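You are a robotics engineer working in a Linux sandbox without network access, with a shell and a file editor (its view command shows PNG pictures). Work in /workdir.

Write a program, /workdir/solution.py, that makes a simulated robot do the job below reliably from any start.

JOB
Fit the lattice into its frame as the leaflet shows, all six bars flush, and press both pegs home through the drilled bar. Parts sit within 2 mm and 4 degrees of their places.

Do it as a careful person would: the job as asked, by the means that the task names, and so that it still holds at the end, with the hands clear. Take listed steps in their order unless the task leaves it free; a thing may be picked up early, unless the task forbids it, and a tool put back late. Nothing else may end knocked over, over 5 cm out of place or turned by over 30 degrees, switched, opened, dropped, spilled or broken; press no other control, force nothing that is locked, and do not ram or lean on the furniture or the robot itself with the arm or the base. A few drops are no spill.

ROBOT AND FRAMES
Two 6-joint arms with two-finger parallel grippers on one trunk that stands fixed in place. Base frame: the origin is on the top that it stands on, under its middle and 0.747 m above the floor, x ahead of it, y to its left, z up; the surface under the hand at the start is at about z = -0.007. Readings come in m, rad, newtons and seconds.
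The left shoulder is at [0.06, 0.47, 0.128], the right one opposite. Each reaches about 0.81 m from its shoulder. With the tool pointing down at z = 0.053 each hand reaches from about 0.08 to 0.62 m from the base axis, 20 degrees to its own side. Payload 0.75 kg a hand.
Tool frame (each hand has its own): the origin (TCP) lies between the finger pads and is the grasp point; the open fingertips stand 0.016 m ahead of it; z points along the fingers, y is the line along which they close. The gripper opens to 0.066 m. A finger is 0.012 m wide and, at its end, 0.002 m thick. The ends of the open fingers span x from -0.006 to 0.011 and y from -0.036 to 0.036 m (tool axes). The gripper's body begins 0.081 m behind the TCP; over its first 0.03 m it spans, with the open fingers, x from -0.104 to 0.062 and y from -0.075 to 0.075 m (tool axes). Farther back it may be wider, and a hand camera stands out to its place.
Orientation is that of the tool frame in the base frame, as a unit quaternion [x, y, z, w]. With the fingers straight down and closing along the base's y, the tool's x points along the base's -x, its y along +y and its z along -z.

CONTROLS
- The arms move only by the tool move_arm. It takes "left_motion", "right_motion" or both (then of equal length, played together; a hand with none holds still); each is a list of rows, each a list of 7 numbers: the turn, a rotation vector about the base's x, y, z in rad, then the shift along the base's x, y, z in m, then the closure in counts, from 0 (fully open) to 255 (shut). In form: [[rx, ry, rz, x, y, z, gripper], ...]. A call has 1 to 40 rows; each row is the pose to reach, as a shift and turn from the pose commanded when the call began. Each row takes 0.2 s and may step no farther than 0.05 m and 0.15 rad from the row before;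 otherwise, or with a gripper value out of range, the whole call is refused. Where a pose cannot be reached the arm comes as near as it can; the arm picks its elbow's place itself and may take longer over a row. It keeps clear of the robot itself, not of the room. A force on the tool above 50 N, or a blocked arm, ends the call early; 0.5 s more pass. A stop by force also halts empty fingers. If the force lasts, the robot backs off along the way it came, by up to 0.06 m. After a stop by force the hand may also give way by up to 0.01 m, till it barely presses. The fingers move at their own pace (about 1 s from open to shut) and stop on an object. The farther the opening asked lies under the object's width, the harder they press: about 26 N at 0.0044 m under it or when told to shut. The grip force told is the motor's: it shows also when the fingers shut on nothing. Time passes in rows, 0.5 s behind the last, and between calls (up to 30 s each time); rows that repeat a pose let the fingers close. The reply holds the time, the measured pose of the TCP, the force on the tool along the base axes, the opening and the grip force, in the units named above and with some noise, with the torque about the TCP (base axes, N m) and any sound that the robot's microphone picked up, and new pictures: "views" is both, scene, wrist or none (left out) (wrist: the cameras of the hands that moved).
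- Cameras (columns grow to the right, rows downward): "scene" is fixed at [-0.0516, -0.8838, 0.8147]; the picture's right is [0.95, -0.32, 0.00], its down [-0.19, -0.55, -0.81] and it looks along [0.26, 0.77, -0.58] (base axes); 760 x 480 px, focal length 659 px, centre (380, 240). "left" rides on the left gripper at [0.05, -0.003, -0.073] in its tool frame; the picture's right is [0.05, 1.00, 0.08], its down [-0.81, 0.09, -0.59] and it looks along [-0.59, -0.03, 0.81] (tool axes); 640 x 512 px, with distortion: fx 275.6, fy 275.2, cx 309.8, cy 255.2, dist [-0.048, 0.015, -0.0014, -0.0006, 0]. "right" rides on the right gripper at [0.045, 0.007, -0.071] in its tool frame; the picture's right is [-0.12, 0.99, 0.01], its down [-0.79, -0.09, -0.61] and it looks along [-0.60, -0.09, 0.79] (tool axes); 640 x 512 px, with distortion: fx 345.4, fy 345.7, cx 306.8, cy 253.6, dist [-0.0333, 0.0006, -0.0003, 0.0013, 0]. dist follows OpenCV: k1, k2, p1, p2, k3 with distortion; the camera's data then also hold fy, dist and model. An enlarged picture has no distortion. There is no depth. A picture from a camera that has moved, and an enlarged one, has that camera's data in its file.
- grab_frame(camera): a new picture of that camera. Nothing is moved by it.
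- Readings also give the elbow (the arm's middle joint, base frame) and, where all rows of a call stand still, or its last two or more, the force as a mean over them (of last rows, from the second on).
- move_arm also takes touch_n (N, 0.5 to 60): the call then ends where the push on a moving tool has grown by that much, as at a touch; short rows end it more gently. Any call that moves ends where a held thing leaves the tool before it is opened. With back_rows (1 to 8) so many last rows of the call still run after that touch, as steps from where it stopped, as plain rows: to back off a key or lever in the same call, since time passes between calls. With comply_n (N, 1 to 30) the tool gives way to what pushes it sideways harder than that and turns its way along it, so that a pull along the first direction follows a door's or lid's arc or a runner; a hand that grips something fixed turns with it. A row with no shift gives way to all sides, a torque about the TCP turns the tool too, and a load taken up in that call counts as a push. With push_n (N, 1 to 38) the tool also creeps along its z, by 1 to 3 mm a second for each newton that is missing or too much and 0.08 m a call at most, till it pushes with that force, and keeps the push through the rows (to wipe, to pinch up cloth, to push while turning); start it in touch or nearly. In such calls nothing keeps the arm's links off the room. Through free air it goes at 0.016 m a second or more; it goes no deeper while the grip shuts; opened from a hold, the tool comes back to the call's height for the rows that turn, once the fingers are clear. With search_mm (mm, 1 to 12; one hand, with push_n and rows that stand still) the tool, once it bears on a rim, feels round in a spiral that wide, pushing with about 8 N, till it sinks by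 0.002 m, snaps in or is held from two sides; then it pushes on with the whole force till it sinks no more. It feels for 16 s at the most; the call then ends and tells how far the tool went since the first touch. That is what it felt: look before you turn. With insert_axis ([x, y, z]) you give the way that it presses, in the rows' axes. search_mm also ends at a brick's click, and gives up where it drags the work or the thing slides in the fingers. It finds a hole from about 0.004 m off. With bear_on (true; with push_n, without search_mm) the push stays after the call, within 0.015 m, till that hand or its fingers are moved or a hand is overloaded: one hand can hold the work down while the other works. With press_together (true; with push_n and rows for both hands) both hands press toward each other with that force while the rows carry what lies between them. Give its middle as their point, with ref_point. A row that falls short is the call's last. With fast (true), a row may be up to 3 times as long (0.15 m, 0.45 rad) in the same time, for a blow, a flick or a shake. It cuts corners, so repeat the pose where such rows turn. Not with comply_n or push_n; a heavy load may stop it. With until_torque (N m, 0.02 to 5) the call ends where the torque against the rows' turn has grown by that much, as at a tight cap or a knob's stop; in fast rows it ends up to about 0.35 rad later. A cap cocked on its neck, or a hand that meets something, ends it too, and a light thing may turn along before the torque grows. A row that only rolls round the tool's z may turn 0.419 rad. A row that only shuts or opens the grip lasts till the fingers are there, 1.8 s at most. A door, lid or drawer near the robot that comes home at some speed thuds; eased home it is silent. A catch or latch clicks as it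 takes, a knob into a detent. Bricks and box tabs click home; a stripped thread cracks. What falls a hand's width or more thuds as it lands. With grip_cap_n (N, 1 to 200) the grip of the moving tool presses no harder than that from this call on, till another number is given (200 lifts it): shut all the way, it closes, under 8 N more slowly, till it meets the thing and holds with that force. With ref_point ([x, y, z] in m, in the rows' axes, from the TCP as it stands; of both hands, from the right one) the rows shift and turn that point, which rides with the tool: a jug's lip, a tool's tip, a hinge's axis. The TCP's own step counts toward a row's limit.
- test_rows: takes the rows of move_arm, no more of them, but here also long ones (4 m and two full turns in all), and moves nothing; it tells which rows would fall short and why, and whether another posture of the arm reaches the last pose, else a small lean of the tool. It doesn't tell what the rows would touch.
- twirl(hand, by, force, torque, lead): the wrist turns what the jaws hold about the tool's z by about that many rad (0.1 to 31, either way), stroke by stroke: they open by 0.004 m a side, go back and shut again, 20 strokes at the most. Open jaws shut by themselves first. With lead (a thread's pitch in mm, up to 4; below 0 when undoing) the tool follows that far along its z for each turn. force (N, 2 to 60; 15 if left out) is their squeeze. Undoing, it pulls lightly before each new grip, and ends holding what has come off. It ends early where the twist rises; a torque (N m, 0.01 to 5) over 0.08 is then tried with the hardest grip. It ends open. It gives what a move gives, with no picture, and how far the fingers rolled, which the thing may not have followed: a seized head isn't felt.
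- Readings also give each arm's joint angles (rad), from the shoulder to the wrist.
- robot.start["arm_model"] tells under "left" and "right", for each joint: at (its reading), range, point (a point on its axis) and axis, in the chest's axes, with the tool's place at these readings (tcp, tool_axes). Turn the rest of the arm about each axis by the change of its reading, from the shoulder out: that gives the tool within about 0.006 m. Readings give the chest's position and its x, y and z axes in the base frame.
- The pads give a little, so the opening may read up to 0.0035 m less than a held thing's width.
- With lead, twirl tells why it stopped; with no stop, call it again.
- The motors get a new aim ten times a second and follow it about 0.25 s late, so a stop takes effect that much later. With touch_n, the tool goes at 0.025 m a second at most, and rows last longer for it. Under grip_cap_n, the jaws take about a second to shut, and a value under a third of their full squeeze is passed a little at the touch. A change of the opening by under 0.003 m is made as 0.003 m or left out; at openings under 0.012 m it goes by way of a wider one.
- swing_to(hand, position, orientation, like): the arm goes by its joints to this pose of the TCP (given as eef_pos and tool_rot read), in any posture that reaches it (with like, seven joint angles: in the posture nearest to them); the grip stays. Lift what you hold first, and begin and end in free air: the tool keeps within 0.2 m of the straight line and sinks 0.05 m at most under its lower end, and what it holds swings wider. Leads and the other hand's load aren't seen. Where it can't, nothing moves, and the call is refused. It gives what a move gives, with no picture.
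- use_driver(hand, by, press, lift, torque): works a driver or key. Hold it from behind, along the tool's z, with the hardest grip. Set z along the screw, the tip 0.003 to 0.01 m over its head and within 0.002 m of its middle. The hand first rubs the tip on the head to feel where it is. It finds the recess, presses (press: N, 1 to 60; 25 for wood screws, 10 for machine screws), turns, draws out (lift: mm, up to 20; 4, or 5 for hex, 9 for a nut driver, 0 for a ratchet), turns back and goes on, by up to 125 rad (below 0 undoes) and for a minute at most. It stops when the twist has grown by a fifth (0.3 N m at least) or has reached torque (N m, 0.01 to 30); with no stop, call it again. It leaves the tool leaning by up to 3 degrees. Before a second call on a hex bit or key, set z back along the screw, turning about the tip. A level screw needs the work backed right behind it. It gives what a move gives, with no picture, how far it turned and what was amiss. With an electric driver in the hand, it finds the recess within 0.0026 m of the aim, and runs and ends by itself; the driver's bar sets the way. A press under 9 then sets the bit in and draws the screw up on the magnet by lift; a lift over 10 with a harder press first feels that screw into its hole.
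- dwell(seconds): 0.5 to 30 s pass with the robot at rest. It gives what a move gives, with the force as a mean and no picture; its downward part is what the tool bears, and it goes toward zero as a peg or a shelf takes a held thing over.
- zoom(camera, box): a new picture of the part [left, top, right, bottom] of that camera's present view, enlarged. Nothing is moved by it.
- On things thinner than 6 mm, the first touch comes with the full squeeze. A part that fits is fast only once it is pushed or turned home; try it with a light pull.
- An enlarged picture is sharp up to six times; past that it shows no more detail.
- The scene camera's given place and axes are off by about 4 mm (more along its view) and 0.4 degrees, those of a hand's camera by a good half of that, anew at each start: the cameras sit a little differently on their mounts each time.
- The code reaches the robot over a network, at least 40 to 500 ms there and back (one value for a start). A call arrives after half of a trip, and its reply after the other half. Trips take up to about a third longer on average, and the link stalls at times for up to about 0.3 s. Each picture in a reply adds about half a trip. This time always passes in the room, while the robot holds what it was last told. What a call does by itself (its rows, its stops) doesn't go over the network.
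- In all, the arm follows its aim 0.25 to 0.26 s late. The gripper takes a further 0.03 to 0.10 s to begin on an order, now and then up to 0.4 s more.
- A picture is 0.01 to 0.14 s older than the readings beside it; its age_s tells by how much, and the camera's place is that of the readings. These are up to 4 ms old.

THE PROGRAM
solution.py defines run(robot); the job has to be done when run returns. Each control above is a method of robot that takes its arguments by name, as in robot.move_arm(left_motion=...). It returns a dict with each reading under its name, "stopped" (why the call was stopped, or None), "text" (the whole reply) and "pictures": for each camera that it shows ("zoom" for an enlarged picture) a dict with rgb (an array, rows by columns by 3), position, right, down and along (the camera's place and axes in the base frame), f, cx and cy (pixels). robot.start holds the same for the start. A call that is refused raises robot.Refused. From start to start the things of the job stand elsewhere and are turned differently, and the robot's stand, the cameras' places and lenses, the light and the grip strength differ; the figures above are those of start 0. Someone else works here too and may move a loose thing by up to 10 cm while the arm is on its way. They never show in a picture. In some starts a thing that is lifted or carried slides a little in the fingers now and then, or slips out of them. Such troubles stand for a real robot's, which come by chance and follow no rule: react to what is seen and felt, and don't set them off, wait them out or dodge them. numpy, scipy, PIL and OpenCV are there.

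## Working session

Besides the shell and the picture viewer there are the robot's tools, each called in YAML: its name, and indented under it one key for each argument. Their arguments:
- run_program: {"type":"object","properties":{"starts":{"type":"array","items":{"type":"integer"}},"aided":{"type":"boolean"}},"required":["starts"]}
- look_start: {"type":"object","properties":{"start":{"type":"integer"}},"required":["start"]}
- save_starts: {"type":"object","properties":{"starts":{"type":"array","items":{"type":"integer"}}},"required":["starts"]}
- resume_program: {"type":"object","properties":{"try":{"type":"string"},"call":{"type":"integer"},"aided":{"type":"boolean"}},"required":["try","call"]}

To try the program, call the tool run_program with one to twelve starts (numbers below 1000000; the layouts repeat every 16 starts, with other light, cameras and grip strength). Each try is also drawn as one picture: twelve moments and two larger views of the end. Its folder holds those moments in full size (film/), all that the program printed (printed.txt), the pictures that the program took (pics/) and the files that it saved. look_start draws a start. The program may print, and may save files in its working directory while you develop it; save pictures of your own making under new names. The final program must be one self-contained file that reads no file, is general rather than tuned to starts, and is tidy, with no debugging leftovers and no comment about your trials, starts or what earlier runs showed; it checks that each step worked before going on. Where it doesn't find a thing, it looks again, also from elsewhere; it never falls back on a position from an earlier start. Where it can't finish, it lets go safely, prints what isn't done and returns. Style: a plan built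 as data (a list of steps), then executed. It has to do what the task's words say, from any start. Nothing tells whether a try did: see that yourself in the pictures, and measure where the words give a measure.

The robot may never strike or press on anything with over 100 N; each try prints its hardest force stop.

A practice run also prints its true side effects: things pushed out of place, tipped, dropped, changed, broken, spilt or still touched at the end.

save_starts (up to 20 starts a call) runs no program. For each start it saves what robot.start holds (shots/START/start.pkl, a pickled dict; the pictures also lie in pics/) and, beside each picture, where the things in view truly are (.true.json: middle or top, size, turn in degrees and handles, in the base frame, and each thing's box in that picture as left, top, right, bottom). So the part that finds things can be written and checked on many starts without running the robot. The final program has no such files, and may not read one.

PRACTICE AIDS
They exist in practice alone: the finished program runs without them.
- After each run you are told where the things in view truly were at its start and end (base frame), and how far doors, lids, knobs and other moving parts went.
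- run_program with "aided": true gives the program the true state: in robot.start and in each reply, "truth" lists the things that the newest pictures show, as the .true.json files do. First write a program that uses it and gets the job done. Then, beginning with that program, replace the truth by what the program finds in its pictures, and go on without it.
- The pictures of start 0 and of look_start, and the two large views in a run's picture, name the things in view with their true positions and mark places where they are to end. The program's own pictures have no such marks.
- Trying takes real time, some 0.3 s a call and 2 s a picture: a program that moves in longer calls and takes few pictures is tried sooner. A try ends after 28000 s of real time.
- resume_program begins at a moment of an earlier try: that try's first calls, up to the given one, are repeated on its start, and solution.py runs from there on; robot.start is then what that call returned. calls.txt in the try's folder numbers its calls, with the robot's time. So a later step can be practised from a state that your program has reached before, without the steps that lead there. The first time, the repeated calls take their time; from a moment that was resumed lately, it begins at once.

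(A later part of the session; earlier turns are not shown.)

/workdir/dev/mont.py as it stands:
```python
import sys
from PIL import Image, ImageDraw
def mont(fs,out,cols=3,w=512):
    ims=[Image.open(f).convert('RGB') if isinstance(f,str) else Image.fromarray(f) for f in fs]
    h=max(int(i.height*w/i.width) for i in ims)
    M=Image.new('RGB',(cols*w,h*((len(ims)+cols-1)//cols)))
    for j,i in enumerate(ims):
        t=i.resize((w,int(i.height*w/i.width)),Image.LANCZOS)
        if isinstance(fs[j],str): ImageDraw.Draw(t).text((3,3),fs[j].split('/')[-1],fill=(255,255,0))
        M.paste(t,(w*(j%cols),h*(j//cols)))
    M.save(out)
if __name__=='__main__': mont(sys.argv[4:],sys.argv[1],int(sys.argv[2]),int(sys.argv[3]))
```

View /workdir/v/m.png

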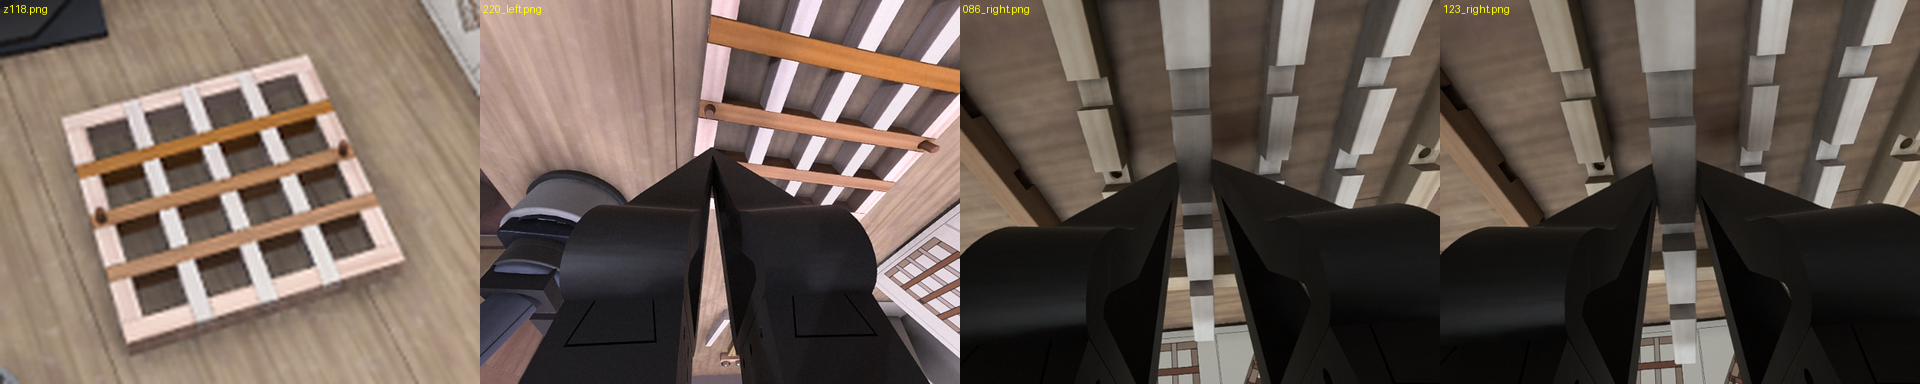

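run_program:
  starts: [116,119,123,126,40961,73006,150005,268422,391208,524297,700003,987658]

```text
start 116: the program ran to its end; ended at 676 s after 241 calls; force stops 0; side effects: none; picture: runs/040_start116/film.png
truly, at the start (base frame, m): lattice frame middle [0.21, 0.007, 0.003], turned 98.0 degrees; pale lattice bar middle [0.281, -0.143, 0.003], turned -172.0 degrees; pale lattice bar middle [0.339, -0.278, 0.003], turned -155.0 degrees; pale lattice bar middle [0.195, 0.191, 0.003], turned 7.0 degrees; brown lattice bar middle [0.342, 0.328, 0.003], turned -170.0 degrees; drilled lattice bar middle [0.234, 0.231, 0.003], turned -170.0 degrees; brown lattice bar middle [0.311, -0.204, 0.003], turned 16.0 degrees; dark peg middle [0.1, 0.305, 0.018], turned -60.0 degrees; dark peg middle [0.139, 0.307, 0.018], turned -72.0 degrees; lattice leaflet middle [0.495, 0.089, 0.122], turned -80.0 degrees; brass spacer middle [0.373, -0.333, 0.003], turned -86.0 degrees; peg block middle [0.12, 0.306, 0.002], turned 2.0 degrees; brass spacer middle [0.26, -0.388, 0.003], turned -108.0 degrees
truly, at the end (base frame, m): lattice frame middle [0.214, 0.01, 0.003], turned 100.0 degrees; pale lattice bar middle [0.214, 0.01, 0.003], turned -170.0 degrees; pale lattice bar middle [0.223, -0.042, 0.003], turned -170.0 degrees; pale lattice bar middle [0.205, 0.063, 0.003], turned 10.0 degrees; brown lattice bar middle [0.266, 0.019, 0.003], turned 100.0 degrees; drilled lattice bar middle [0.214, 0.01, 0.003], turned 100.0 degrees; brown lattice bar middle [0.162, 0.001, 0.003], turned 100.0 degrees; dark peg middle [0.196, 0.116, 0.011], turned -53.0 degrees; dark peg middle [0.232, -0.095, 0.01], turned -82.0 degrees; brass spacer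 middle [0.26, -0.388, 0.003], turned -108.0 degrees; short rail blank middle [0.218, -0.564, 0.004], turned -105.0 degrees; brass spacer middle [0.373, -0.333, 0.003], turned -86.0 degrees; peg block middle [0.12, 0.307, 0.002], turned 2.0 degrees; guide bar middle [0.508, -0.529, 0.0], turned -84.0 degrees; drill jig leaflet middle [0.637, -0.512, 0.122], turned -80.0 degrees; bush block middle [0.394, -0.781, 0.002], turned 10.0 degrees
Trying to fit the second pale bar: the pale bar is not where it was
Trying to fit the second brown bar: the right arm stopped: stopped in row 6 (right hand): the held thing left the tool; the commanded pose is now the measured one
All steps are done.

start 119: the program ran to its end; ended at 497 s after 193 calls; force stops 0; side effects: none; picture: runs/040_start119/film.png
truly, at the start (base frame, m): lattice frame middle [0.317, 0.042, 0.007], turned -82.0 degrees; pale lattice bar middle [0.356, 0.414, 0.007], turned 22.0 degrees; pale lattice bar middle [0.301, 0.257, 0.007], turned 6.0 degrees; pale lattice bar middle [0.295, -0.219, 0.007], turned -176.0 degrees; brown lattice bar middle [0.32, -0.118, 0.007], turned 5.0 degrees; drilled lattice bar middle [0.346, -0.176, 0.007], turned -3.0 degrees; brown lattice bar middle [0.297, 0.219, 0.007], turned -177.0 degrees; lattice leaflet middle [0.591, -0.001, 0.132], turned -86.0 degrees; peg block middle [0.166, 0.343, 0.006], turned -4.0 degrees; brass spacer middle [0.375, -0.306, 0.006], turned -113.0 degrees; brass spacer middle [0.285, -0.376, 0.006], turned -67.0 degrees
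truly, at the end (base frame, m): lattice frame middle [0.316, 0.041, 0.007], turned -81.0 degrees; pale lattice bar middle [0.307, 0.097, 0.007], turned 9.0 degrees; pale lattice bar middle [0.316, 0.041, 0.007], turned 9.0 degrees; pale lattice bar middle [0.325, -0.015, 0.007], turned -171.0 degrees; brown lattice bar middle [0.26, 0.031, 0.007], turned 99.0 degrees; drilled lattice bar middle [0.316, 0.041, 0.007], turned 99.0 degrees; brown lattice bar middle [0.372, 0.05, 0.007], turned 99.0 degrees; dark peg middle [0.298, 0.154, 0.015], turned -42.0 degrees; dark peg middle [0.335, -0.073, 0.015], turned 159.0 degrees; brass spacer middle [0.285, -0.376, 0.006], turned -67.0 degrees; peg block middle [0.165, 0.345, 0.006], turned -4.0 degrees; short rail blank middle [0.262, -0.575, 0.006], turned -51.0 degrees; brass spacer middle [0.375, -0.306, 0.006], turned -113.0 degrees; guide bar middle [0.507, -0.47, 0.003], turned -86.0 degrees; red wedge middle [0.256, 0.722, 0.021], turned -78.0 degrees; dowel block middle [0.095, 0.67, 0.007], turned 8.0 degrees
All steps are done.

start 123: the program ran to its end; ended at 476 s after 185 calls; force stops 0; side effects: none; picture: runs/040_start123/film.png
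truly, at the start (base frame, m): lattice frame middle [0.255, 0.029, 0.007], turned -74.0 degrees; pale lattice bar middle [0.26, 0.197, 0.007], turned 13.0 degrees; pale lattice bar middle [0.388, -0.239, 0.007], turned -177.0 degrees; pale lattice bar middle [0.278, -0.211, 0.007], turned -172.0 degrees; brown lattice bar middle [0.205, -0.149, 0.007], turned 12.0 degrees; drilled lattice bar middle [0.194, 0.253, 0.007], turned -169.0 degrees; brown lattice bar middle [0.288, 0.351, 0.007], turned -163.0 degrees; brass spacer middle [0.403, -0.292, 0.006], turned -114.0 degrees; lattice leaflet middle [0.558, 0.076, 0.135], turned -85.0 degrees; brass spacer middle [0.237, -0.354, 0.006], turned -29.0 degrees; peg block middle [0.093, 0.304, 0.005], turned -13.0 degrees
truly, at the end (base frame, m): lattice frame middle [0.252, 0.031, 0.007], turned -76.0 degrees; pale lattice bar middle [0.239, 0.084, 0.007], turned 14.0 degrees; pale lattice bar middle [0.266, -0.023, 0.007], turned -166.0 degrees; pale lattice bar middle [0.253, 0.031, 0.007], turned -166.0 degrees; brown lattice bar middle [0.199, 0.017, 0.007], turned 104.0 degrees; drilled lattice bar middle [0.252, 0.031, 0.007], turned 104.0 degrees; brown lattice bar middle [0.306, 0.044, 0.007], turned 104.0 degrees; dark peg middle [0.225, 0.139, 0.014], turned -174.0 degrees; dark peg middle [0.28, -0.078, 0.014], turned -139.0 degrees; short rail blank middle [0.25, -0.514, 0.007], turned -67.0 degrees; brass spacer middle [0.237, -0.354, 0.006], turned -29.0 degrees; brass spacer middle [0.403, -0.292, 0.006], turned -114.0 degrees; peg block middle [0.091, 0.305, 0.005], turned -13.0 degrees; guide bar middle [0.483, -0.508, 0.003], turned -97.0 degrees; red wedge middle [0.175, 0.705, 0.022],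 turned -29.0 degrees; drill jig leaflet middle [0.644, -0.513, 0.135], turned -82.0 degrees
All steps are done.

start 126: the program ran to its end; ended at 699 s after 182 calls; force stops 0; side effects: none; picture: runs/040_start126/film.png
truly, at the start (base frame, m): lattice frame middle [0.205, 0.001, 0.007], turned 6.0 degrees; pale lattice bar middle [0.309, 0.179, 0.007], turned 1.0 degrees; pale lattice bar middle [0.328, 0.239, 0.007], turned 11.0 degrees; pale lattice bar middle [0.291, -0.293, 0.007], turned -162.0 degrees; brown lattice bar middle [0.282, 0.305, 0.007], turned 12.0 degrees; drilled lattice bar middle [0.341, -0.153, 0.007], turned 7.0 degrees; brown lattice bar middle [0.204, -0.218, 0.007], turned 14.0 degrees; dark peg middle [0.268, 0.381, 0.023], turned 40.0 degrees; dark peg middle [0.31, 0.378, 0.023], turned 102.0 degrees; lattice leaflet middle [0.588, 0.036, 0.127], turned -85.0 degrees; peg block middle [0.289, 0.38, 0.005], turned -4.0 degrees; brass spacer middle [0.274, -0.348, 0.007], turned -93.0 degrees; brass spacer middle [0.336, -0.345, 0.007], turned -74.0 degrees
truly, at the end (base frame, m): 
Trying to fit the first pale bar: the left arm stopped: stopped in row 7 (left hand): the held thing left the tool; the commanded pose is now the measured one
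Trying to fit the first pale bar: the pale bar is not where it was
Trying to fit the third pale bar: no loose pale bar is seen
Trying to fit the third pale bar: the pale bar is not where it was
Trying to fit the third pale bar: no loose pale bar is seen
Trying to fit the third pale bar: the pale bar is not where it was
Trying to fit the third pale bar: no loose pale bar is seen
Not done: fit the third pale bar; fit the first brown bar; fit the second brown bar; fit the drilled bar; set the first peg; press the first peg home; set the second peg; press the second peg home; check that all bars are flush

start 40961: the program ran to its end; ended at 1048 s after 359 calls; force stops 0; side effects: none; picture: runs/040_start40961/film.png
truly, at the start (base frame, m): lattice frame middle [0.248, 0.004, 0.002], turned -95.0 degrees; pale lattice bar middle [0.29, 0.164, 0.002], turned 1.0 degrees; pale lattice bar middle [0.284, 0.236, 0.002], turned 10.0 degrees; pale lattice bar middle [0.214, -0.246, 0.002], turned -171.0 degrees; brown lattice bar middle [0.234, -0.19, 0.002], turned 7.0 degrees; drilled lattice bar middle [0.441, 0.405, 0.002], turned -171.0 degrees; brown lattice bar middle [0.288, -0.322, 0.002], turned -11.0 degrees; dark peg middle [0.384, 0.331, 0.018], turned 115.0 degrees; dark peg middle [0.425, 0.34, 0.018], turned -25.0 degrees; peg block middle [0.404, 0.336, 0.0], turned 13.0 degrees; lattice leaflet middle [0.571, -0.005, 0.128], turned -91.0 degrees; brass spacer middle [0.356, -0.392, 0.002], turned -143.0 degrees
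truly, at the end (base frame, m): lattice frame middle [0.247, 0.001, 0.002], turned -97.0 degrees; pale lattice bar middle [0.288, 0.165, 0.002], turned 4.0 degrees; pale lattice bar middle [0.24, -0.054, 0.002], turned -6.0 degrees; pale lattice bar middle [0.247, 0.001, 0.002], turned 174.0 degrees; brown lattice bar middle [0.191, 0.008, 0.002], turned 83.0 degrees; drilled lattice bar middle [0.247, 0.001, 0.002], turned 83.0 degrees; brown lattice bar middle [0.302, -0.005, 0.002], turned 83.0 degrees; dark peg middle [0.234, -0.111, 0.01], turned 65.0 degrees; dark peg middle [0.259, 0.114, 0.01], turned -49.0 degrees; brass spacer middle [0.239, -0.386, 0.002], turned -35.0 degrees; brass spacer middle [0.356, -0.392, 0.002], turned -143.0 degrees; peg block middle [0.404, 0.337, 0.0], turned 15.0 degrees; short rail blank middle [0.206, -0.618, 0.002], turned -117.0 degrees; red wedge middle [0.305, 0.661, 0.019], turned -135.0 degrees; guide bar middle [0.409, -0.618, -0.002], turned -99.0 degrees; trial dowel middle [0.066, 0.644, 0.018], turned -65.0 degrees
Trying to fit the second pale bar: the left arm stopped: stopped in row 4 (left hand): the held thing left the tool; the commanded pose is now the measured one
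Trying to fit the third pale bar: no loose pale bar is seen
Trying to fit the third pale bar: no loose pale bar is seen
Trying to fit the third pale bar: the toppled pale bar is not where it was
Trying to fit the third pale bar: the toppled pale bar is not where it was
Trying to check that all bars are flush: a pale bar does not look flush
Trying to check that all bars are flush: a pale bar does not look flush
Trying to check that all bars are flush: a pale bar does not look flush
Trying to check that all bars are flush: a pale bar does not look flush
Trying to check that all bars are flush: a pale bar does not look flush
Not done: check that all bars are flush

start 73006: the program ran to its end; ended at 585 s after 212 calls; force stops 0; side effects: none; picture: runs/040_start73006/film.png
truly, at the start (base frame, m): lattice frame middle [0.205, 0.001, 0.007], turned 6.0 degrees; pale lattice bar middle [0.309, 0.179, 0.007], turned 1.0 degrees; pale lattice bar middle [0.328, 0.239, 0.007], turned 11.0 degrees; pale lattice bar middle [0.291, -0.293, 0.007], turned -162.0 degrees; brown lattice bar middle [0.282, 0.305, 0.007], turned 12.0 degrees; drilled lattice bar middle [0.341, -0.153, 0.007], turned 7.0 degrees; brown lattice bar middle [0.204, -0.218, 0.007], turned 14.0 degrees; dark peg middle [0.268, 0.381, 0.023], turned 40.0 degrees; dark peg middle [0.31, 0.378, 0.023], turned 102.0 degrees; peg block middle [0.289, 0.38, 0.005], turned -4.0 degrees; lattice leaflet middle [0.588, 0.036, 0.127], turned -85.0 degrees; brass spacer middle [0.274, -0.348, 0.007], turned -93.0 degrees; brass spacer middle [0.336, -0.345, 0.007], turned -74.0 degrees; red wedge middle [0.231, 0.692, 0.021], turned -110.0 degrees
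truly, at the end (base frame, m): lattice frame middle [0.207, -0.004, 0.007], turned 7.0 degrees; pale lattice bar middle [0.207, -0.004, 0.007], turned -83.0 degrees; pale lattice bar middle [0.263, 0.002, 0.007], turned -83.0 degrees; pale lattice bar middle [0.151, -0.011, 0.007], turned -83.0 degrees; brown lattice bar middle [0.2, 0.052, 0.007], turned 7.0 degrees; drilled lattice bar middle [0.207, -0.005, 0.007], turned 7.0 degrees; brown lattice bar middle [0.214, -0.061, 0.007], turned 7.0 degrees; dark peg middle [0.094, -0.018, 0.015], turned -10.0 degrees; peg block middle [0.285, 0.381, 0.005], turned -5.0 degrees; brass spacer middle [0.274, -0.348, 0.007], turned -93.0 degrees; brass spacer middle [0.336, -0.345, 0.007], turned -74.0 degrees; short rail blank middle [0.293, -0.586, 0.006], turned -90.0 degrees; red wedge middle [0.231, 0.692, 0.021], turned -110.0 degrees; guide bar middle [0.489, -0.556, 0.002], turned -95.0 degrees; dowel block middle [0.092, 0.673, 0.006], turned -29.0 degrees; drill jig leaflet middle [0.648, -0.542, 0.127], turned -85.0 degrees
Trying to fit the drilled bar: the drilled bar is not where it was
All steps are done.

start 150005: the program ran to its end; ended at 573 s after 207 calls; force stops 0; side effects: none; picture: runs/040_start150005/film.png
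truly, at the start (base frame, m): lattice frame middle [0.325, -0.03, 0.009], turned -16.0 degrees; pale lattice bar middle [0.319, -0.359, 0.009], turned 177.0 degrees; pale lattice bar middle [0.33, 0.357, 0.009], turned -164.0 degrees; pale lattice bar middle [0.331, 0.179, 0.009], turned -6.0 degrees; brown lattice bar middle [0.338, -0.237, 0.009], turned -13.0 degrees; drilled lattice bar middle [0.273, -0.286, 0.009], turned 1.0 degrees; brown lattice bar middle [0.359, 0.137, 0.009], turned -5.0 degrees; dark peg middle [0.277, 0.271, 0.025], turned 60.0 degrees; dark peg middle [0.316, 0.277, 0.025], turned -94.0 degrees; peg block middle [0.297, 0.274, 0.008], turned 10.0 degrees; lattice leaflet middle [0.607, -0.022, 0.121], turned -97.0 degrees; red wedge middle [0.289, 0.597, 0.027], turned -76.0 degrees
truly, at the end (base frame, m): lattice frame middle [0.324, -0.038, 0.009], turned -16.0 degrees; pale lattice bar middle [0.376, -0.053, 0.009], turned -106.0 degrees; pale lattice bar middle [0.273, -0.023, 0.009], turned 74.0 degrees; pale lattice bar middle [0.324, -0.038, 0.009], turned -106.0 degrees; brown lattice bar middle [0.31, -0.09, 0.009], turned -16.0 degrees; drilled lattice bar middle [0.324, -0.038, 0.009], turned -16.0 degrees; brown lattice bar middle [0.339, 0.014, 0.009], turned -16.0 degrees; dark peg middle [0.22, -0.008, 0.016], turned 32.0 degrees; brass spacer middle [0.194, -0.404, 0.008], turned -113.0 degrees; brass spacer middle [0.36, -0.438, 0.008], turned -51.0 degrees; red wedge middle [0.289, 0.597, 0.027], turned -76.0 degrees; peg block middle [0.296, 0.277, 0.008], turned 11.0 degrees; dowel block middle [0.161, 0.625, 0.008], turned 21.0 degrees; guide bar middle [0.376, -0.667, 0.006], turned -96.0 degrees; drill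 jig leaflet middle [0.554, -0.681, 0.121], turned -95.0 degrees
Trying to fit the second pale bar: the pale bar is not where it was
All steps are done.

start 268422: the program ran to its end; ended at 556 s after 220 calls; force stops 0; side effects: none; picture: runs/040_start268422/film.png
truly, at the start (base frame, m): lattice frame middle [0.234, 0.168, 0.003], turned -176.0 degrees; pale lattice bar middle [0.319, 0.313, 0.003], turned 4.0 degrees; pale lattice bar middle [0.257, 0.59, 0.003], turned 20.0 degrees; pale lattice bar middle [0.277, -0.05, 0.003], turned 176.0 degrees; brown lattice bar middle [0.321, -0.124, 0.003], turned 8.0 degrees; drilled lattice bar middle [0.287, -0.183, 0.003], turned -180.0 degrees; brown lattice bar middle [0.349, 0.379, 0.003], turned 4.0 degrees; dark peg middle [0.298, 0.467, 0.018], turned 22.0 degrees; dark peg middle [0.335, 0.47, 0.018], turned 69.0 degrees; guide bar middle [0.48, -0.445, 0.001], turned -88.0 degrees; bush block middle [0.408, -0.663, 0.003], turned 7.0 degrees; brass spacer middle [0.345, -0.267, 0.004], turned -131.0 degrees; drill jig leaflet middle [0.659, -0.402, 0.128], turned -82.0 degrees; brass spacer middle [0.41, -0.245, 0.004], turned -46.0 degrees; peg block middle [0.317, 0.469, 0.002], turned 4.0 degrees; lattice leaflet middle [0.568, 0.132, 0.128], turned -85.0 degrees
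truly, at the end (base frame, m): lattice frame middle [0.226, 0.168, 0.003], turned -177.0 degrees; pale lattice bar middle [0.226, 0.168, 0.003], turned -87.0 degrees; pale lattice bar middle [0.276, 0.171, 0.003], turned -87.0 degrees; pale lattice bar middle [0.176, 0.166, 0.003], turned 93.0 degrees; brown lattice bar middle [0.229, 0.118, 0.003], turned 3.0 degrees; drilled lattice bar middle [0.226, 0.169, 0.003], turned -177.0 degrees; brown lattice bar middle [0.224, 0.218, 0.003], turned 3.0 degrees; dark peg middle [0.126, 0.164, 0.01], turned -5.0 degrees; short rail blank middle [0.264, -0.393, 0.003], turned -90.0 degrees; peg block middle [0.315, 0.469, 0.002], turned 4.0 degrees; brass spacer middle [0.345, -0.267, 0.004], turned -131.0 degrees; guide bar middle [0.48, -0.445, 0.001], turned -88.0 degrees; brass spacer middle [0.41, -0.245, 0.004], turned -46.0 degrees; bush block middle [0.408, -0.663, 0.003], turned 7.0 degrees; red wedge middle [0.18, 0.744, 0.018], turned -75.0 degrees; drill jig leaflet middle [0.659, -0.402, 0.128], turned -82.0 degrees
All steps are done.

start 391208: the program ran to its end; ended at 602 s after 217 calls; force stops 0; side effects: none; picture: runs/040_start391208/film.png
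truly, at the start (base frame, m): lattice frame middle [0.299, -0.107, 0.009], turned -107.0 degrees; pale lattice bar middle [0.331, 0.063, 0.009], turned -3.0 degrees; pale lattice bar middle [0.255, 0.251, 0.009], turned 149.0 degrees; pale lattice bar middle [0.354, -0.444, 0.009], turned 163.0 degrees; brown lattice bar middle [0.302, -0.303, 0.009], turned 167.0 degrees; drilled lattice bar middle [0.407, 0.112, 0.009], turned 175.0 degrees; brown lattice bar middle [0.249, -0.333, 0.009], turned -9.0 degrees; dark peg middle [0.494, 0.219, 0.025], turned 176.0 degrees; peg block middle [0.474, 0.223, 0.008], turned -12.0 degrees; lattice leaflet middle [0.584, -0.208, 0.128], turned -97.0 degrees; brass spacer middle [0.223, -0.5, 0.009], turned -84.0 degrees; brass spacer middle [0.277, -0.512, 0.009], turned -142.0 degrees
truly, at the end (base frame, m): lattice frame middle [0.295, -0.099, 0.009], turned -107.0 degrees; pale lattice bar middle [0.295, -0.099, 0.009], turned -17.0 degrees; pale lattice bar middle [0.311, -0.046, 0.009], turned 163.0 degrees; pale lattice bar middle [0.279, -0.151, 0.009], turned 163.0 degrees; brown lattice bar middle [0.242, -0.083, 0.009], turned -107.0 degrees; drilled lattice bar middle [0.295, -0.098, 0.009], turned 73.0 degrees; brown lattice bar middle [0.348, -0.115, 0.009], turned 73.0 degrees; dark peg middle [0.326, 0.009, 0.017], turned 58.0 degrees; dark peg middle [0.262, -0.205, 0.017], turned 92.0 degrees; red wedge middle [0.309, 0.532, 0.026], turned -43.0 degrees; brass spacer middle [0.277, -0.512, 0.009], turned -142.0 degrees; brass spacer middle [0.223, -0.5, 0.009], turned -84.0 degrees; dowel block middle [0.258, 0.6, 0.008], turned 16.0 degrees; short rail blank middle [0.155, -0.643, 0.009], turned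 -108.0 degrees; guide bar middle [0.364, -0.725, 0.006], turned -89.0 degrees; peg block middle [0.474, 0.221, 0.008], turned -14.0 degrees
Trying to fit the third pale bar: the right arm stopped: stopped in row 6 (right hand): the held thing left the tool; the commanded pose is now the measured one
All steps are done.

start 524297: the program ran to its end; ended at 546 s after 177 calls; force stops 0; side effects: none; picture: runs/040_start524297/film.png
truly, at the start (base frame, m): lattice frame middle [0.301, 0.058, 0.005], turned -76.0 degrees; pale lattice bar middle [0.281, 0.204, 0.005], turned 10.0 degrees; pale lattice bar middle [0.372, -0.266, 0.005], turned -166.0 degrees; pale lattice bar middle [0.246, 0.307, 0.005], turned 7.0 degrees; brown lattice bar middle [0.257, -0.132, 0.005], turned 22.0 degrees; drilled lattice bar middle [0.325, 0.27, 0.005], turned -163.0 degrees; brown lattice bar middle [0.319, -0.189, 0.005], turned -162.0 degrees; dark peg middle [0.336, 0.433, 0.02], turned 35.0 degrees; dark peg middle [0.371, 0.45, 0.02], turned 148.0 degrees; lattice leaflet middle [0.554, 0.067, 0.124], turned -74.0 degrees; brass spacer middle [0.434, -0.349, 0.005], turned -39.0 degrees; brass spacer middle [0.3, -0.386, 0.005], turned -48.0 degrees; peg block middle [0.353, 0.442, 0.003], turned 26.0 degrees; short rail blank middle [0.29, -0.546, 0.005], turned -73.0 degrees
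truly, at the end (base frame, m): lattice frame middle [0.297, 0.06, 0.005], turned -76.0 degrees; pale lattice bar middle [0.297, 0.06, 0.005], turned 14.0 degrees; pale lattice bar middle [0.31, 0.009, 0.005], turned -166.0 degrees; pale lattice bar middle [0.285, 0.111, 0.005], turned 14.0 degrees; brown lattice bar middle [0.348, 0.073, 0.005], turned 104.0 degrees; drilled lattice bar middle [0.297, 0.061, 0.005], turned 104.0 degrees; brown lattice bar middle [0.246, 0.048, 0.005], turned -76.0 degrees; dark peg middle [0.322, -0.043, 0.012], turned -20.0 degrees; dark peg middle [0.271, 0.164, 0.012], turned 172.0 degrees; brass spacer middle [0.3, -0.386, 0.005], turned -48.0 degrees; peg block middle [0.353, 0.441, 0.003], turned 26.0 degrees; short rail blank middle [0.29, -0.546, 0.005], turned -73.0 degrees; brass spacer middle [0.434, -0.349, 0.005], turned -39.0 degrees; red wedge middle [0.119, 0.683, 0.02], turned -83.0 degrees; guide bar middle [0.532, -0.495, 0.001], turned -89.0 degrees; bush block middle [0.468, -0.75, 0.004], turned 12.0 degrees
All steps are done.

start 700003: the program ran to its end; ended at 472 s after 184 calls; force stops 0; side effects: none; picture: runs/040_start700003/film.png
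truly, at the start (base frame, m): lattice frame middle [0.317, -0.006, 0.007], turned -77.0 degrees; pale lattice bar middle [0.28, -0.187, 0.007], turned -166.0 degrees; pale lattice bar middle [0.418, -0.249, 0.007], turned 13.0 degrees; pale lattice bar middle [0.298, 0.222, 0.007], turned -164.0 degrees; brown lattice bar middle [0.291, 0.157, 0.007], turned -162.0 degrees; drilled lattice bar middle [0.154, 0.241, 0.007], turned -174.0 degrees; brown lattice bar middle [0.46, -0.197, 0.007], turned 10.0 degrees; dark peg middle [0.298, 0.322, 0.023], turned 45.0 degrees; dark peg middle [0.337, 0.338, 0.023], turned 135.0 degrees; brass spacer middle [0.379, -0.327, 0.006], turned -83.0 degrees; brass spacer middle [0.445, -0.322, 0.006], turned -108.0 degrees; peg block middle [0.317, 0.33, 0.005], turned 22.0 degrees; lattice leaflet middle [0.585, 0.108, 0.133], turned -79.0 degrees
truly, at the end (base frame, m): lattice frame middle [0.317, -0.001, 0.007], turned -76.0 degrees; pale lattice bar middle [0.317, -0.001, 0.007], turned -166.0 degrees; pale lattice bar middle [0.33, -0.057, 0.007], turned 14.0 degrees; pale lattice bar middle [0.303, 0.054, 0.007], turned -166.0 degrees; brown lattice bar middle [0.372, 0.012, 0.007], turned 104.0 degrees; drilled lattice bar middle [0.317, -0.001, 0.007], turned 104.0 degrees; brown lattice bar middle [0.262, -0.015, 0.007], turned 104.0 degrees; dark peg middle [0.344, -0.113, 0.015], turned -18.0 degrees; dark peg middle [0.29, 0.111, 0.015], turned 104.0 degrees; peg block middle [0.318, 0.33, 0.005], turned 23.0 degrees; brass spacer middle [0.379, -0.327, 0.006], turned -83.0 degrees; short rail blank middle [0.283, -0.619, 0.007], turned -88.0 degrees; red wedge middle [0.219, 0.654, 0.022], turned -87.0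 degrees; brass spacer middle [0.445, -0.322, 0.006], turned -108.0 degrees; guide bar middle [0.582, -0.586, 0.003], turned -73.0 degrees
All steps are done.

start 987658: the program ran to its end; ended at 577 s after 202 calls; force stops 0; side effects: none; picture: runs/040_start987658/film.png
truly, at the start (base frame, m): lattice frame middle [0.318, -0.022, 0.007], turned -82.0 degrees; pale lattice bar middle [0.372, 0.428, 0.007], turned 171.0 degrees; pale lattice bar middle [0.36, 0.265, 0.007], turned -170.0 degrees; pale lattice bar middle [0.321, -0.312, 0.007], turned -178.0 degrees; brown lattice bar middle [0.372, 0.197, 0.007], turned 28.0 degrees; drilled lattice bar middle [0.385, -0.202, 0.007], turned 171.0 degrees; brown lattice bar middle [0.294, -0.26, 0.007], turned 3.0 degrees; dark peg middle [0.4, 0.327, 0.024], turned 161.0 degrees; dark peg middle [0.443, 0.328, 0.024], turned 141.0 degrees; peg block middle [0.422, 0.327, 0.006], turned 1.0 degrees; lattice leaflet middle [0.616, 0.002, 0.121], turned -87.0 degrees; brass spacer middle [0.372, -0.367, 0.006], turned -94.0 degrees; brass spacer middle [0.437, -0.367, 0.006], turned -76.0 degrees; red wedge middle [0.232, 0.625, 0.024], turned -140.0 degrees
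truly, at the end (base frame, m): lattice frame middle [0.318, -0.017, 0.007], turned -82.0 degrees; pale lattice bar middle [0.31, 0.041, 0.007], turned -172.0 degrees; pale lattice bar middle [0.318, -0.017, 0.007], turned -172.0 degrees; pale lattice bar middle [0.326, -0.074, 0.007], turned -172.0 degrees; brown lattice bar middle [0.375, -0.009, 0.007], turned 98.0 degrees; drilled lattice bar middle [0.318, -0.017, 0.007], turned -82.0 degrees; brown lattice bar middle [0.26, -0.025, 0.007], turned 98.0 degrees; dark peg middle [0.334, -0.132, 0.015], turned 73.0 degrees; dark peg middle [0.301, 0.099, 0.015], turned 148.0 degrees; short rail blank middle [0.233, -0.561, 0.007], turned -95.0 degrees; brass spacer middle [0.372, -0.367, 0.006], turned -94.0 degrees; red wedge middle [0.232, 0.625, 0.024], turned -140.0 degrees; brass spacer middle [0.437, -0.367, 0.006], turned -76.0 degrees; peg block middle [0.421, 0.327, 0.006], turned 1.0 degrees; dowel block middle [0.116, 0.628, 0.006], turned 13.0 degrees; guide bar middle [0.491, -0.562, 0.003], turned -74.0 degrees
All steps are done.
```

```bash
cd /workdir && for s in 126 40961; do ls runs/040_start$s/pics/*.png | sed 's/.*\///; s/.png//; s/_left/L/; s/_right/R/' | tr '\n' ' ' | cut -c90-900; echo; done
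```

```text
 026R 028R 030R 032R 036L 037L 044L 050L 051L 053L 054L 055L 058R 059R 060R 062R 063R 066L 068L 070L 071L 072L 073L 076R 077R 078R 079R 080R 084L 085L 086L 087L 088L 091R 092R 093R 094R 095R 098L 099L 104L 109L 114L 116R 117R 123R 128R 133R 136L 137L 138L 139L 141L 143R 144R 145R 146R 147R 150L 152L 153L 154L 155L 156L 158R 160R 161R 162R 163R 166L 167L 168L 169L 170L 172R 173R 174R 175R 176R 180L 182L 183L 184L 185L 187R 188R 189R 190R 191R 194L 196L 197L 198L 199L 200L 202R 203R 204R 205R 207R 209L 210L 211L 213L 214L 216R 217R 218R 219R 220R 

 026R 028R 030R 032R 036L 037L 044L 051L 054L 058L 060L 061L 072L 073L 074L 075L 077L 079R 080R 082R 083R 084R 087L 088L 089L 090L 091L 094R 095R 096R 097R 098R 099R 101R 106R 113R 118R 121L 122L 123L 125L 126L 128R 129R 130R 131R 132R 136L 137L 138L 139L 140L 142R 143R 144R 146R 147R 151L 152L 153L 154L 155L 157R 158R 160R 161R 162R 165L 166L 171L 172L 173L 174L 175L 178R 179R 180R 181R 182R 185L 187L 188L 189L 190L 191L 193R 194R 195R 196R 198R 200L 202L 207L 212L 216L 219R 220R 225R 231R 235R 236R 237R 242R 249R 253R 255L 256L 263L 270L 274L 275L 276L 281L 283L 297R 298R 307L 308L 313L 314L 323L 339L 340L 348R 351L 352L 353L 354L 355L 358R 359R 360R 361R 362R 364L 366L 367L 368L 369L 370L 372R 373R 374R 375R 377R 378R 381L 382L 383L 384L 385L 387R 388R 389R 390R 391R 393L 395L 397L 398L 399L 400L 
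```

```bash
cd /workdir && P=runs/040_start126/pics; Q=runs/040_start40961/pics; python3 dev/mont.py v/m.png 4 480 $P/053_left.png $P/066_left.png $P/138_left.png $P/166_left.png $Q/074_left.png $Q/165_left.png $Q/166_left.png $Q/175_left.png
```

```text
(no output)
```

View /workdir/v/m.png

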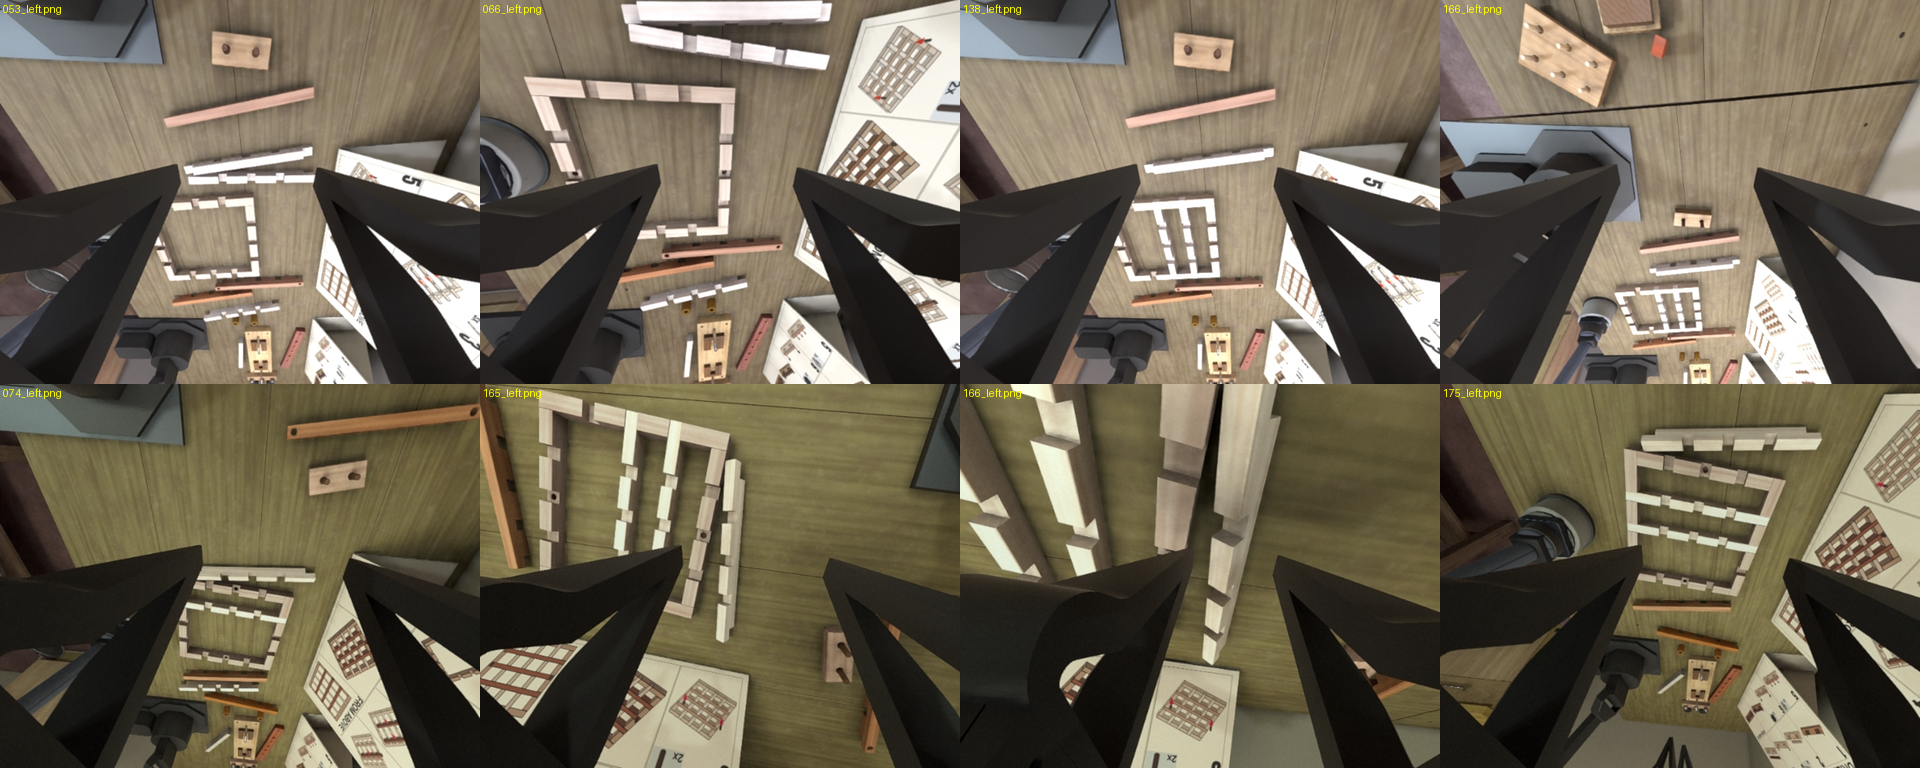

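```bash
cd /workdir && sed -n 134,157p src/b_vis.py; sed -n 272,305p src/b_vis.py; cat dev/drop.py | head -30; grep -n 'TOPPLED\|in part.kind\|in p.kind' src/*
```

```text
    """The model of one kind of part, for a frame of this side."""
    top, half = HEIGHT / 2, NOTCH / 2
    lines = (-SPACING, 0, SPACING)
    from_above = [[(x - half, -1, top - UPPER_CUT), (x + half, 1, 1)] for x in lines]
    from_below = [[(x - half, -1, -1), (x + half, 1, LOWER_CUT - top)] for x in lines]
    laps = [[(x - LAP, -1, -1), (x + LAP, 1, LOWER_CUT - top)] for x in (-0.5, 0.5)]
    if kind == 'peg':
        return Dowel(PEG_RADIUS * side, PEG_LENGTH * side)
    if kind == 'frame':
        window = [[(RAIL - 0.5, RAIL - 0.5, -1), (0.5 - RAIL, 0.5 - RAIL, 1)]]
        size, cuts = (1, 1, HEIGHT), window + from_above + np.array(from_above)[..., [1, 0, 2]].tolist()
    elif kind == 'block':
        size, cuts = BLOCK, []
    else:
        size, cuts = (1, WIDTH, HEIGHT), laps + (from_above if 'pale' in kind else from_below)
    if kind.startswith(TOPPLED):
        size, cuts = [np.array(x)[..., [0, 2, 1]] for x in (size, cuts)]
    holes = [(x, HOLE_RADIUS) for x in (-HOLE_AT, HOLE_AT) if kind == 'drilled']
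    tint = LIGHT if kind == 'frame' or 'pale' in kind else WARM
    return Timber(*[np.array(x) * side for x in (size, cuts, holes)], tint)


Fit = namedtuple('Fit', 'pose support count cov')


    def inflow(self, tint):
        """Summed over a patch, this tells how steadily the tint grows across the patch's outline."""
        total = 0
        for colour, weight in self.layers:
            dy, dx = np.gradient(colour @ tint)
            size = np.hypot(dx, dy) + 0.04
            total = total - weight * (np.gradient(dx / size, axis=1) + np.gradient(dy / size, axis=0))
        return (total / (0.02 + sum(weight for _, weight in self.layers))).astype(np.float32)

    def matches(self, shape, count, span=180):
        """The (score, pose) pairs where the outline of the shape's top fits best."""
        r = int(norm(shape.half[:2]) / self.CELL) + 2
        stencil = np.zeros((8 * r + 1, 8 * r + 1), np.float32)
        for (x0, y0, _), (x1, y1, _) in np.round(shape.tops / self.CELL * 4 + 4 * r + 0.5).astype(int):
            stencil[y0:y1, x0:x1] = 1
        outline = sum(np.abs(np.diff(stencil, axis=a)).sum() for a in (0, 1)) / 4
        stencil, inflow = cv2.blur(stencil, (5, 5)) / outline, self.inflow(shape.tint)
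        best, yaws = np.full_like(inflow, -1), np.zeros_like(inflow)
        for degrees in range(-span // 2, span // 2, 2):
            warp = cv2.getRotationMatrix2D((4 * r, 4 * r), -degrees, 0.25) - [0, 0, 3 * r]
            kernel = cv2.warpAffine(stencil, warp, (2 * r + 1, 2 * r + 1))
            score = cv2.filter2D(inflow, -1, kernel, borderType=cv2.BORDER_CONSTANT)
            yaws[score > best] = np.radians(degrees)
            best = np.maximum(best, score)
        rows, columns = np.indices(best.shape) * self.CELL
        places, found = columns + self.low[0] + 1j * (rows + self.low[1]), []
        for _ in range(count):
            j = np.unravel_index(best.argmax(), best.shape)
            found.append((best[j], flat(places[j].real, places[j].imag, self.z - shape.half[2], yaws[j])))
            away = (places - places[j]) * np.exp(-1j * yaws[j])
            best[(np.abs(away.real) < shape.half[0]) & (np.abs(away.imag) < 1.5 * shape.half[1])] = -1
        return found

# practice only: lets one bar go on its way, to exercise the recovery
_fetch = Job.fetch_bar
def _dropping(self, kind, T, goal):
    if not hasattr(self, 'rng'):
        self.rng = np.random.default_rng(int(abs(self.arms[0].bias[0]) * 1e8)); self.which = self.rng.integers(6); self.nth = -1
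    self.nth += 1
    if self.nth != self.which:
        return _fetch(self, kind, T, goal)
    cost, arm, hold, T, goal = self.plan_bar(T, goal)
    if cost > 5:
        cost, arm, hold, T, goal = self.plan_bar(self.pass_on(kind, T, goal, cost), goal)
    T, hold = self.pick_bar(arm, kind, T, hold)
    way = [S @ hold for S in self.bar_route(T, goal)]
    line = arm.line(way[-2], way[-1], 0.01)
    over = [i for i, S in enumerate(line) if (np.abs(apply(inv(self.bench.frame), np.linspace(*self.bench.ends(S @ inv(hold)), 20))[:, :2]).max(1) < self.bench.side / 2).any()]
    i = over[int(self.rng.random() ** 2 * len(over))]
    arm.go(*way[:-1], line[i], step=0.02)
    arm.grip(0.03)
    raise Trouble('TEST DROP %s %d/%d' % (kind, i, len(line)))
Job.fetch_bar = _dropping
src/a_geo.py:21:TOPPLED = 'toppled '  # put before the kind of a bar that lies on its side
src/a_geo.py:22:NAMES = {state + kind: f'{state}{kind} bar' for state in ('', TOPPLED) for kind in BARS}
src/b_vis.py:149:    if kind.startswith(TOPPLED):
src/d_bench.py:75:        parts = [part for part in self.loose if kind in part.kind]
src/d_bench.py:206:        for state, lift in itertools.product(('', TOPPLED), (0, 0.5, 1)):
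src/d_bench.py:254:                for _ in range(len(self.open_places(kind)) - sum(kind in part.kind for part in self.loose))]
src/e_job.py:377:            raise Trouble(f'the {NAMES[TOPPLED + kind]} is out of reach')
src/e_job.py:380:        T, grip = self.pick_bar(giver, TOPPLED + kind, T, grip)
```

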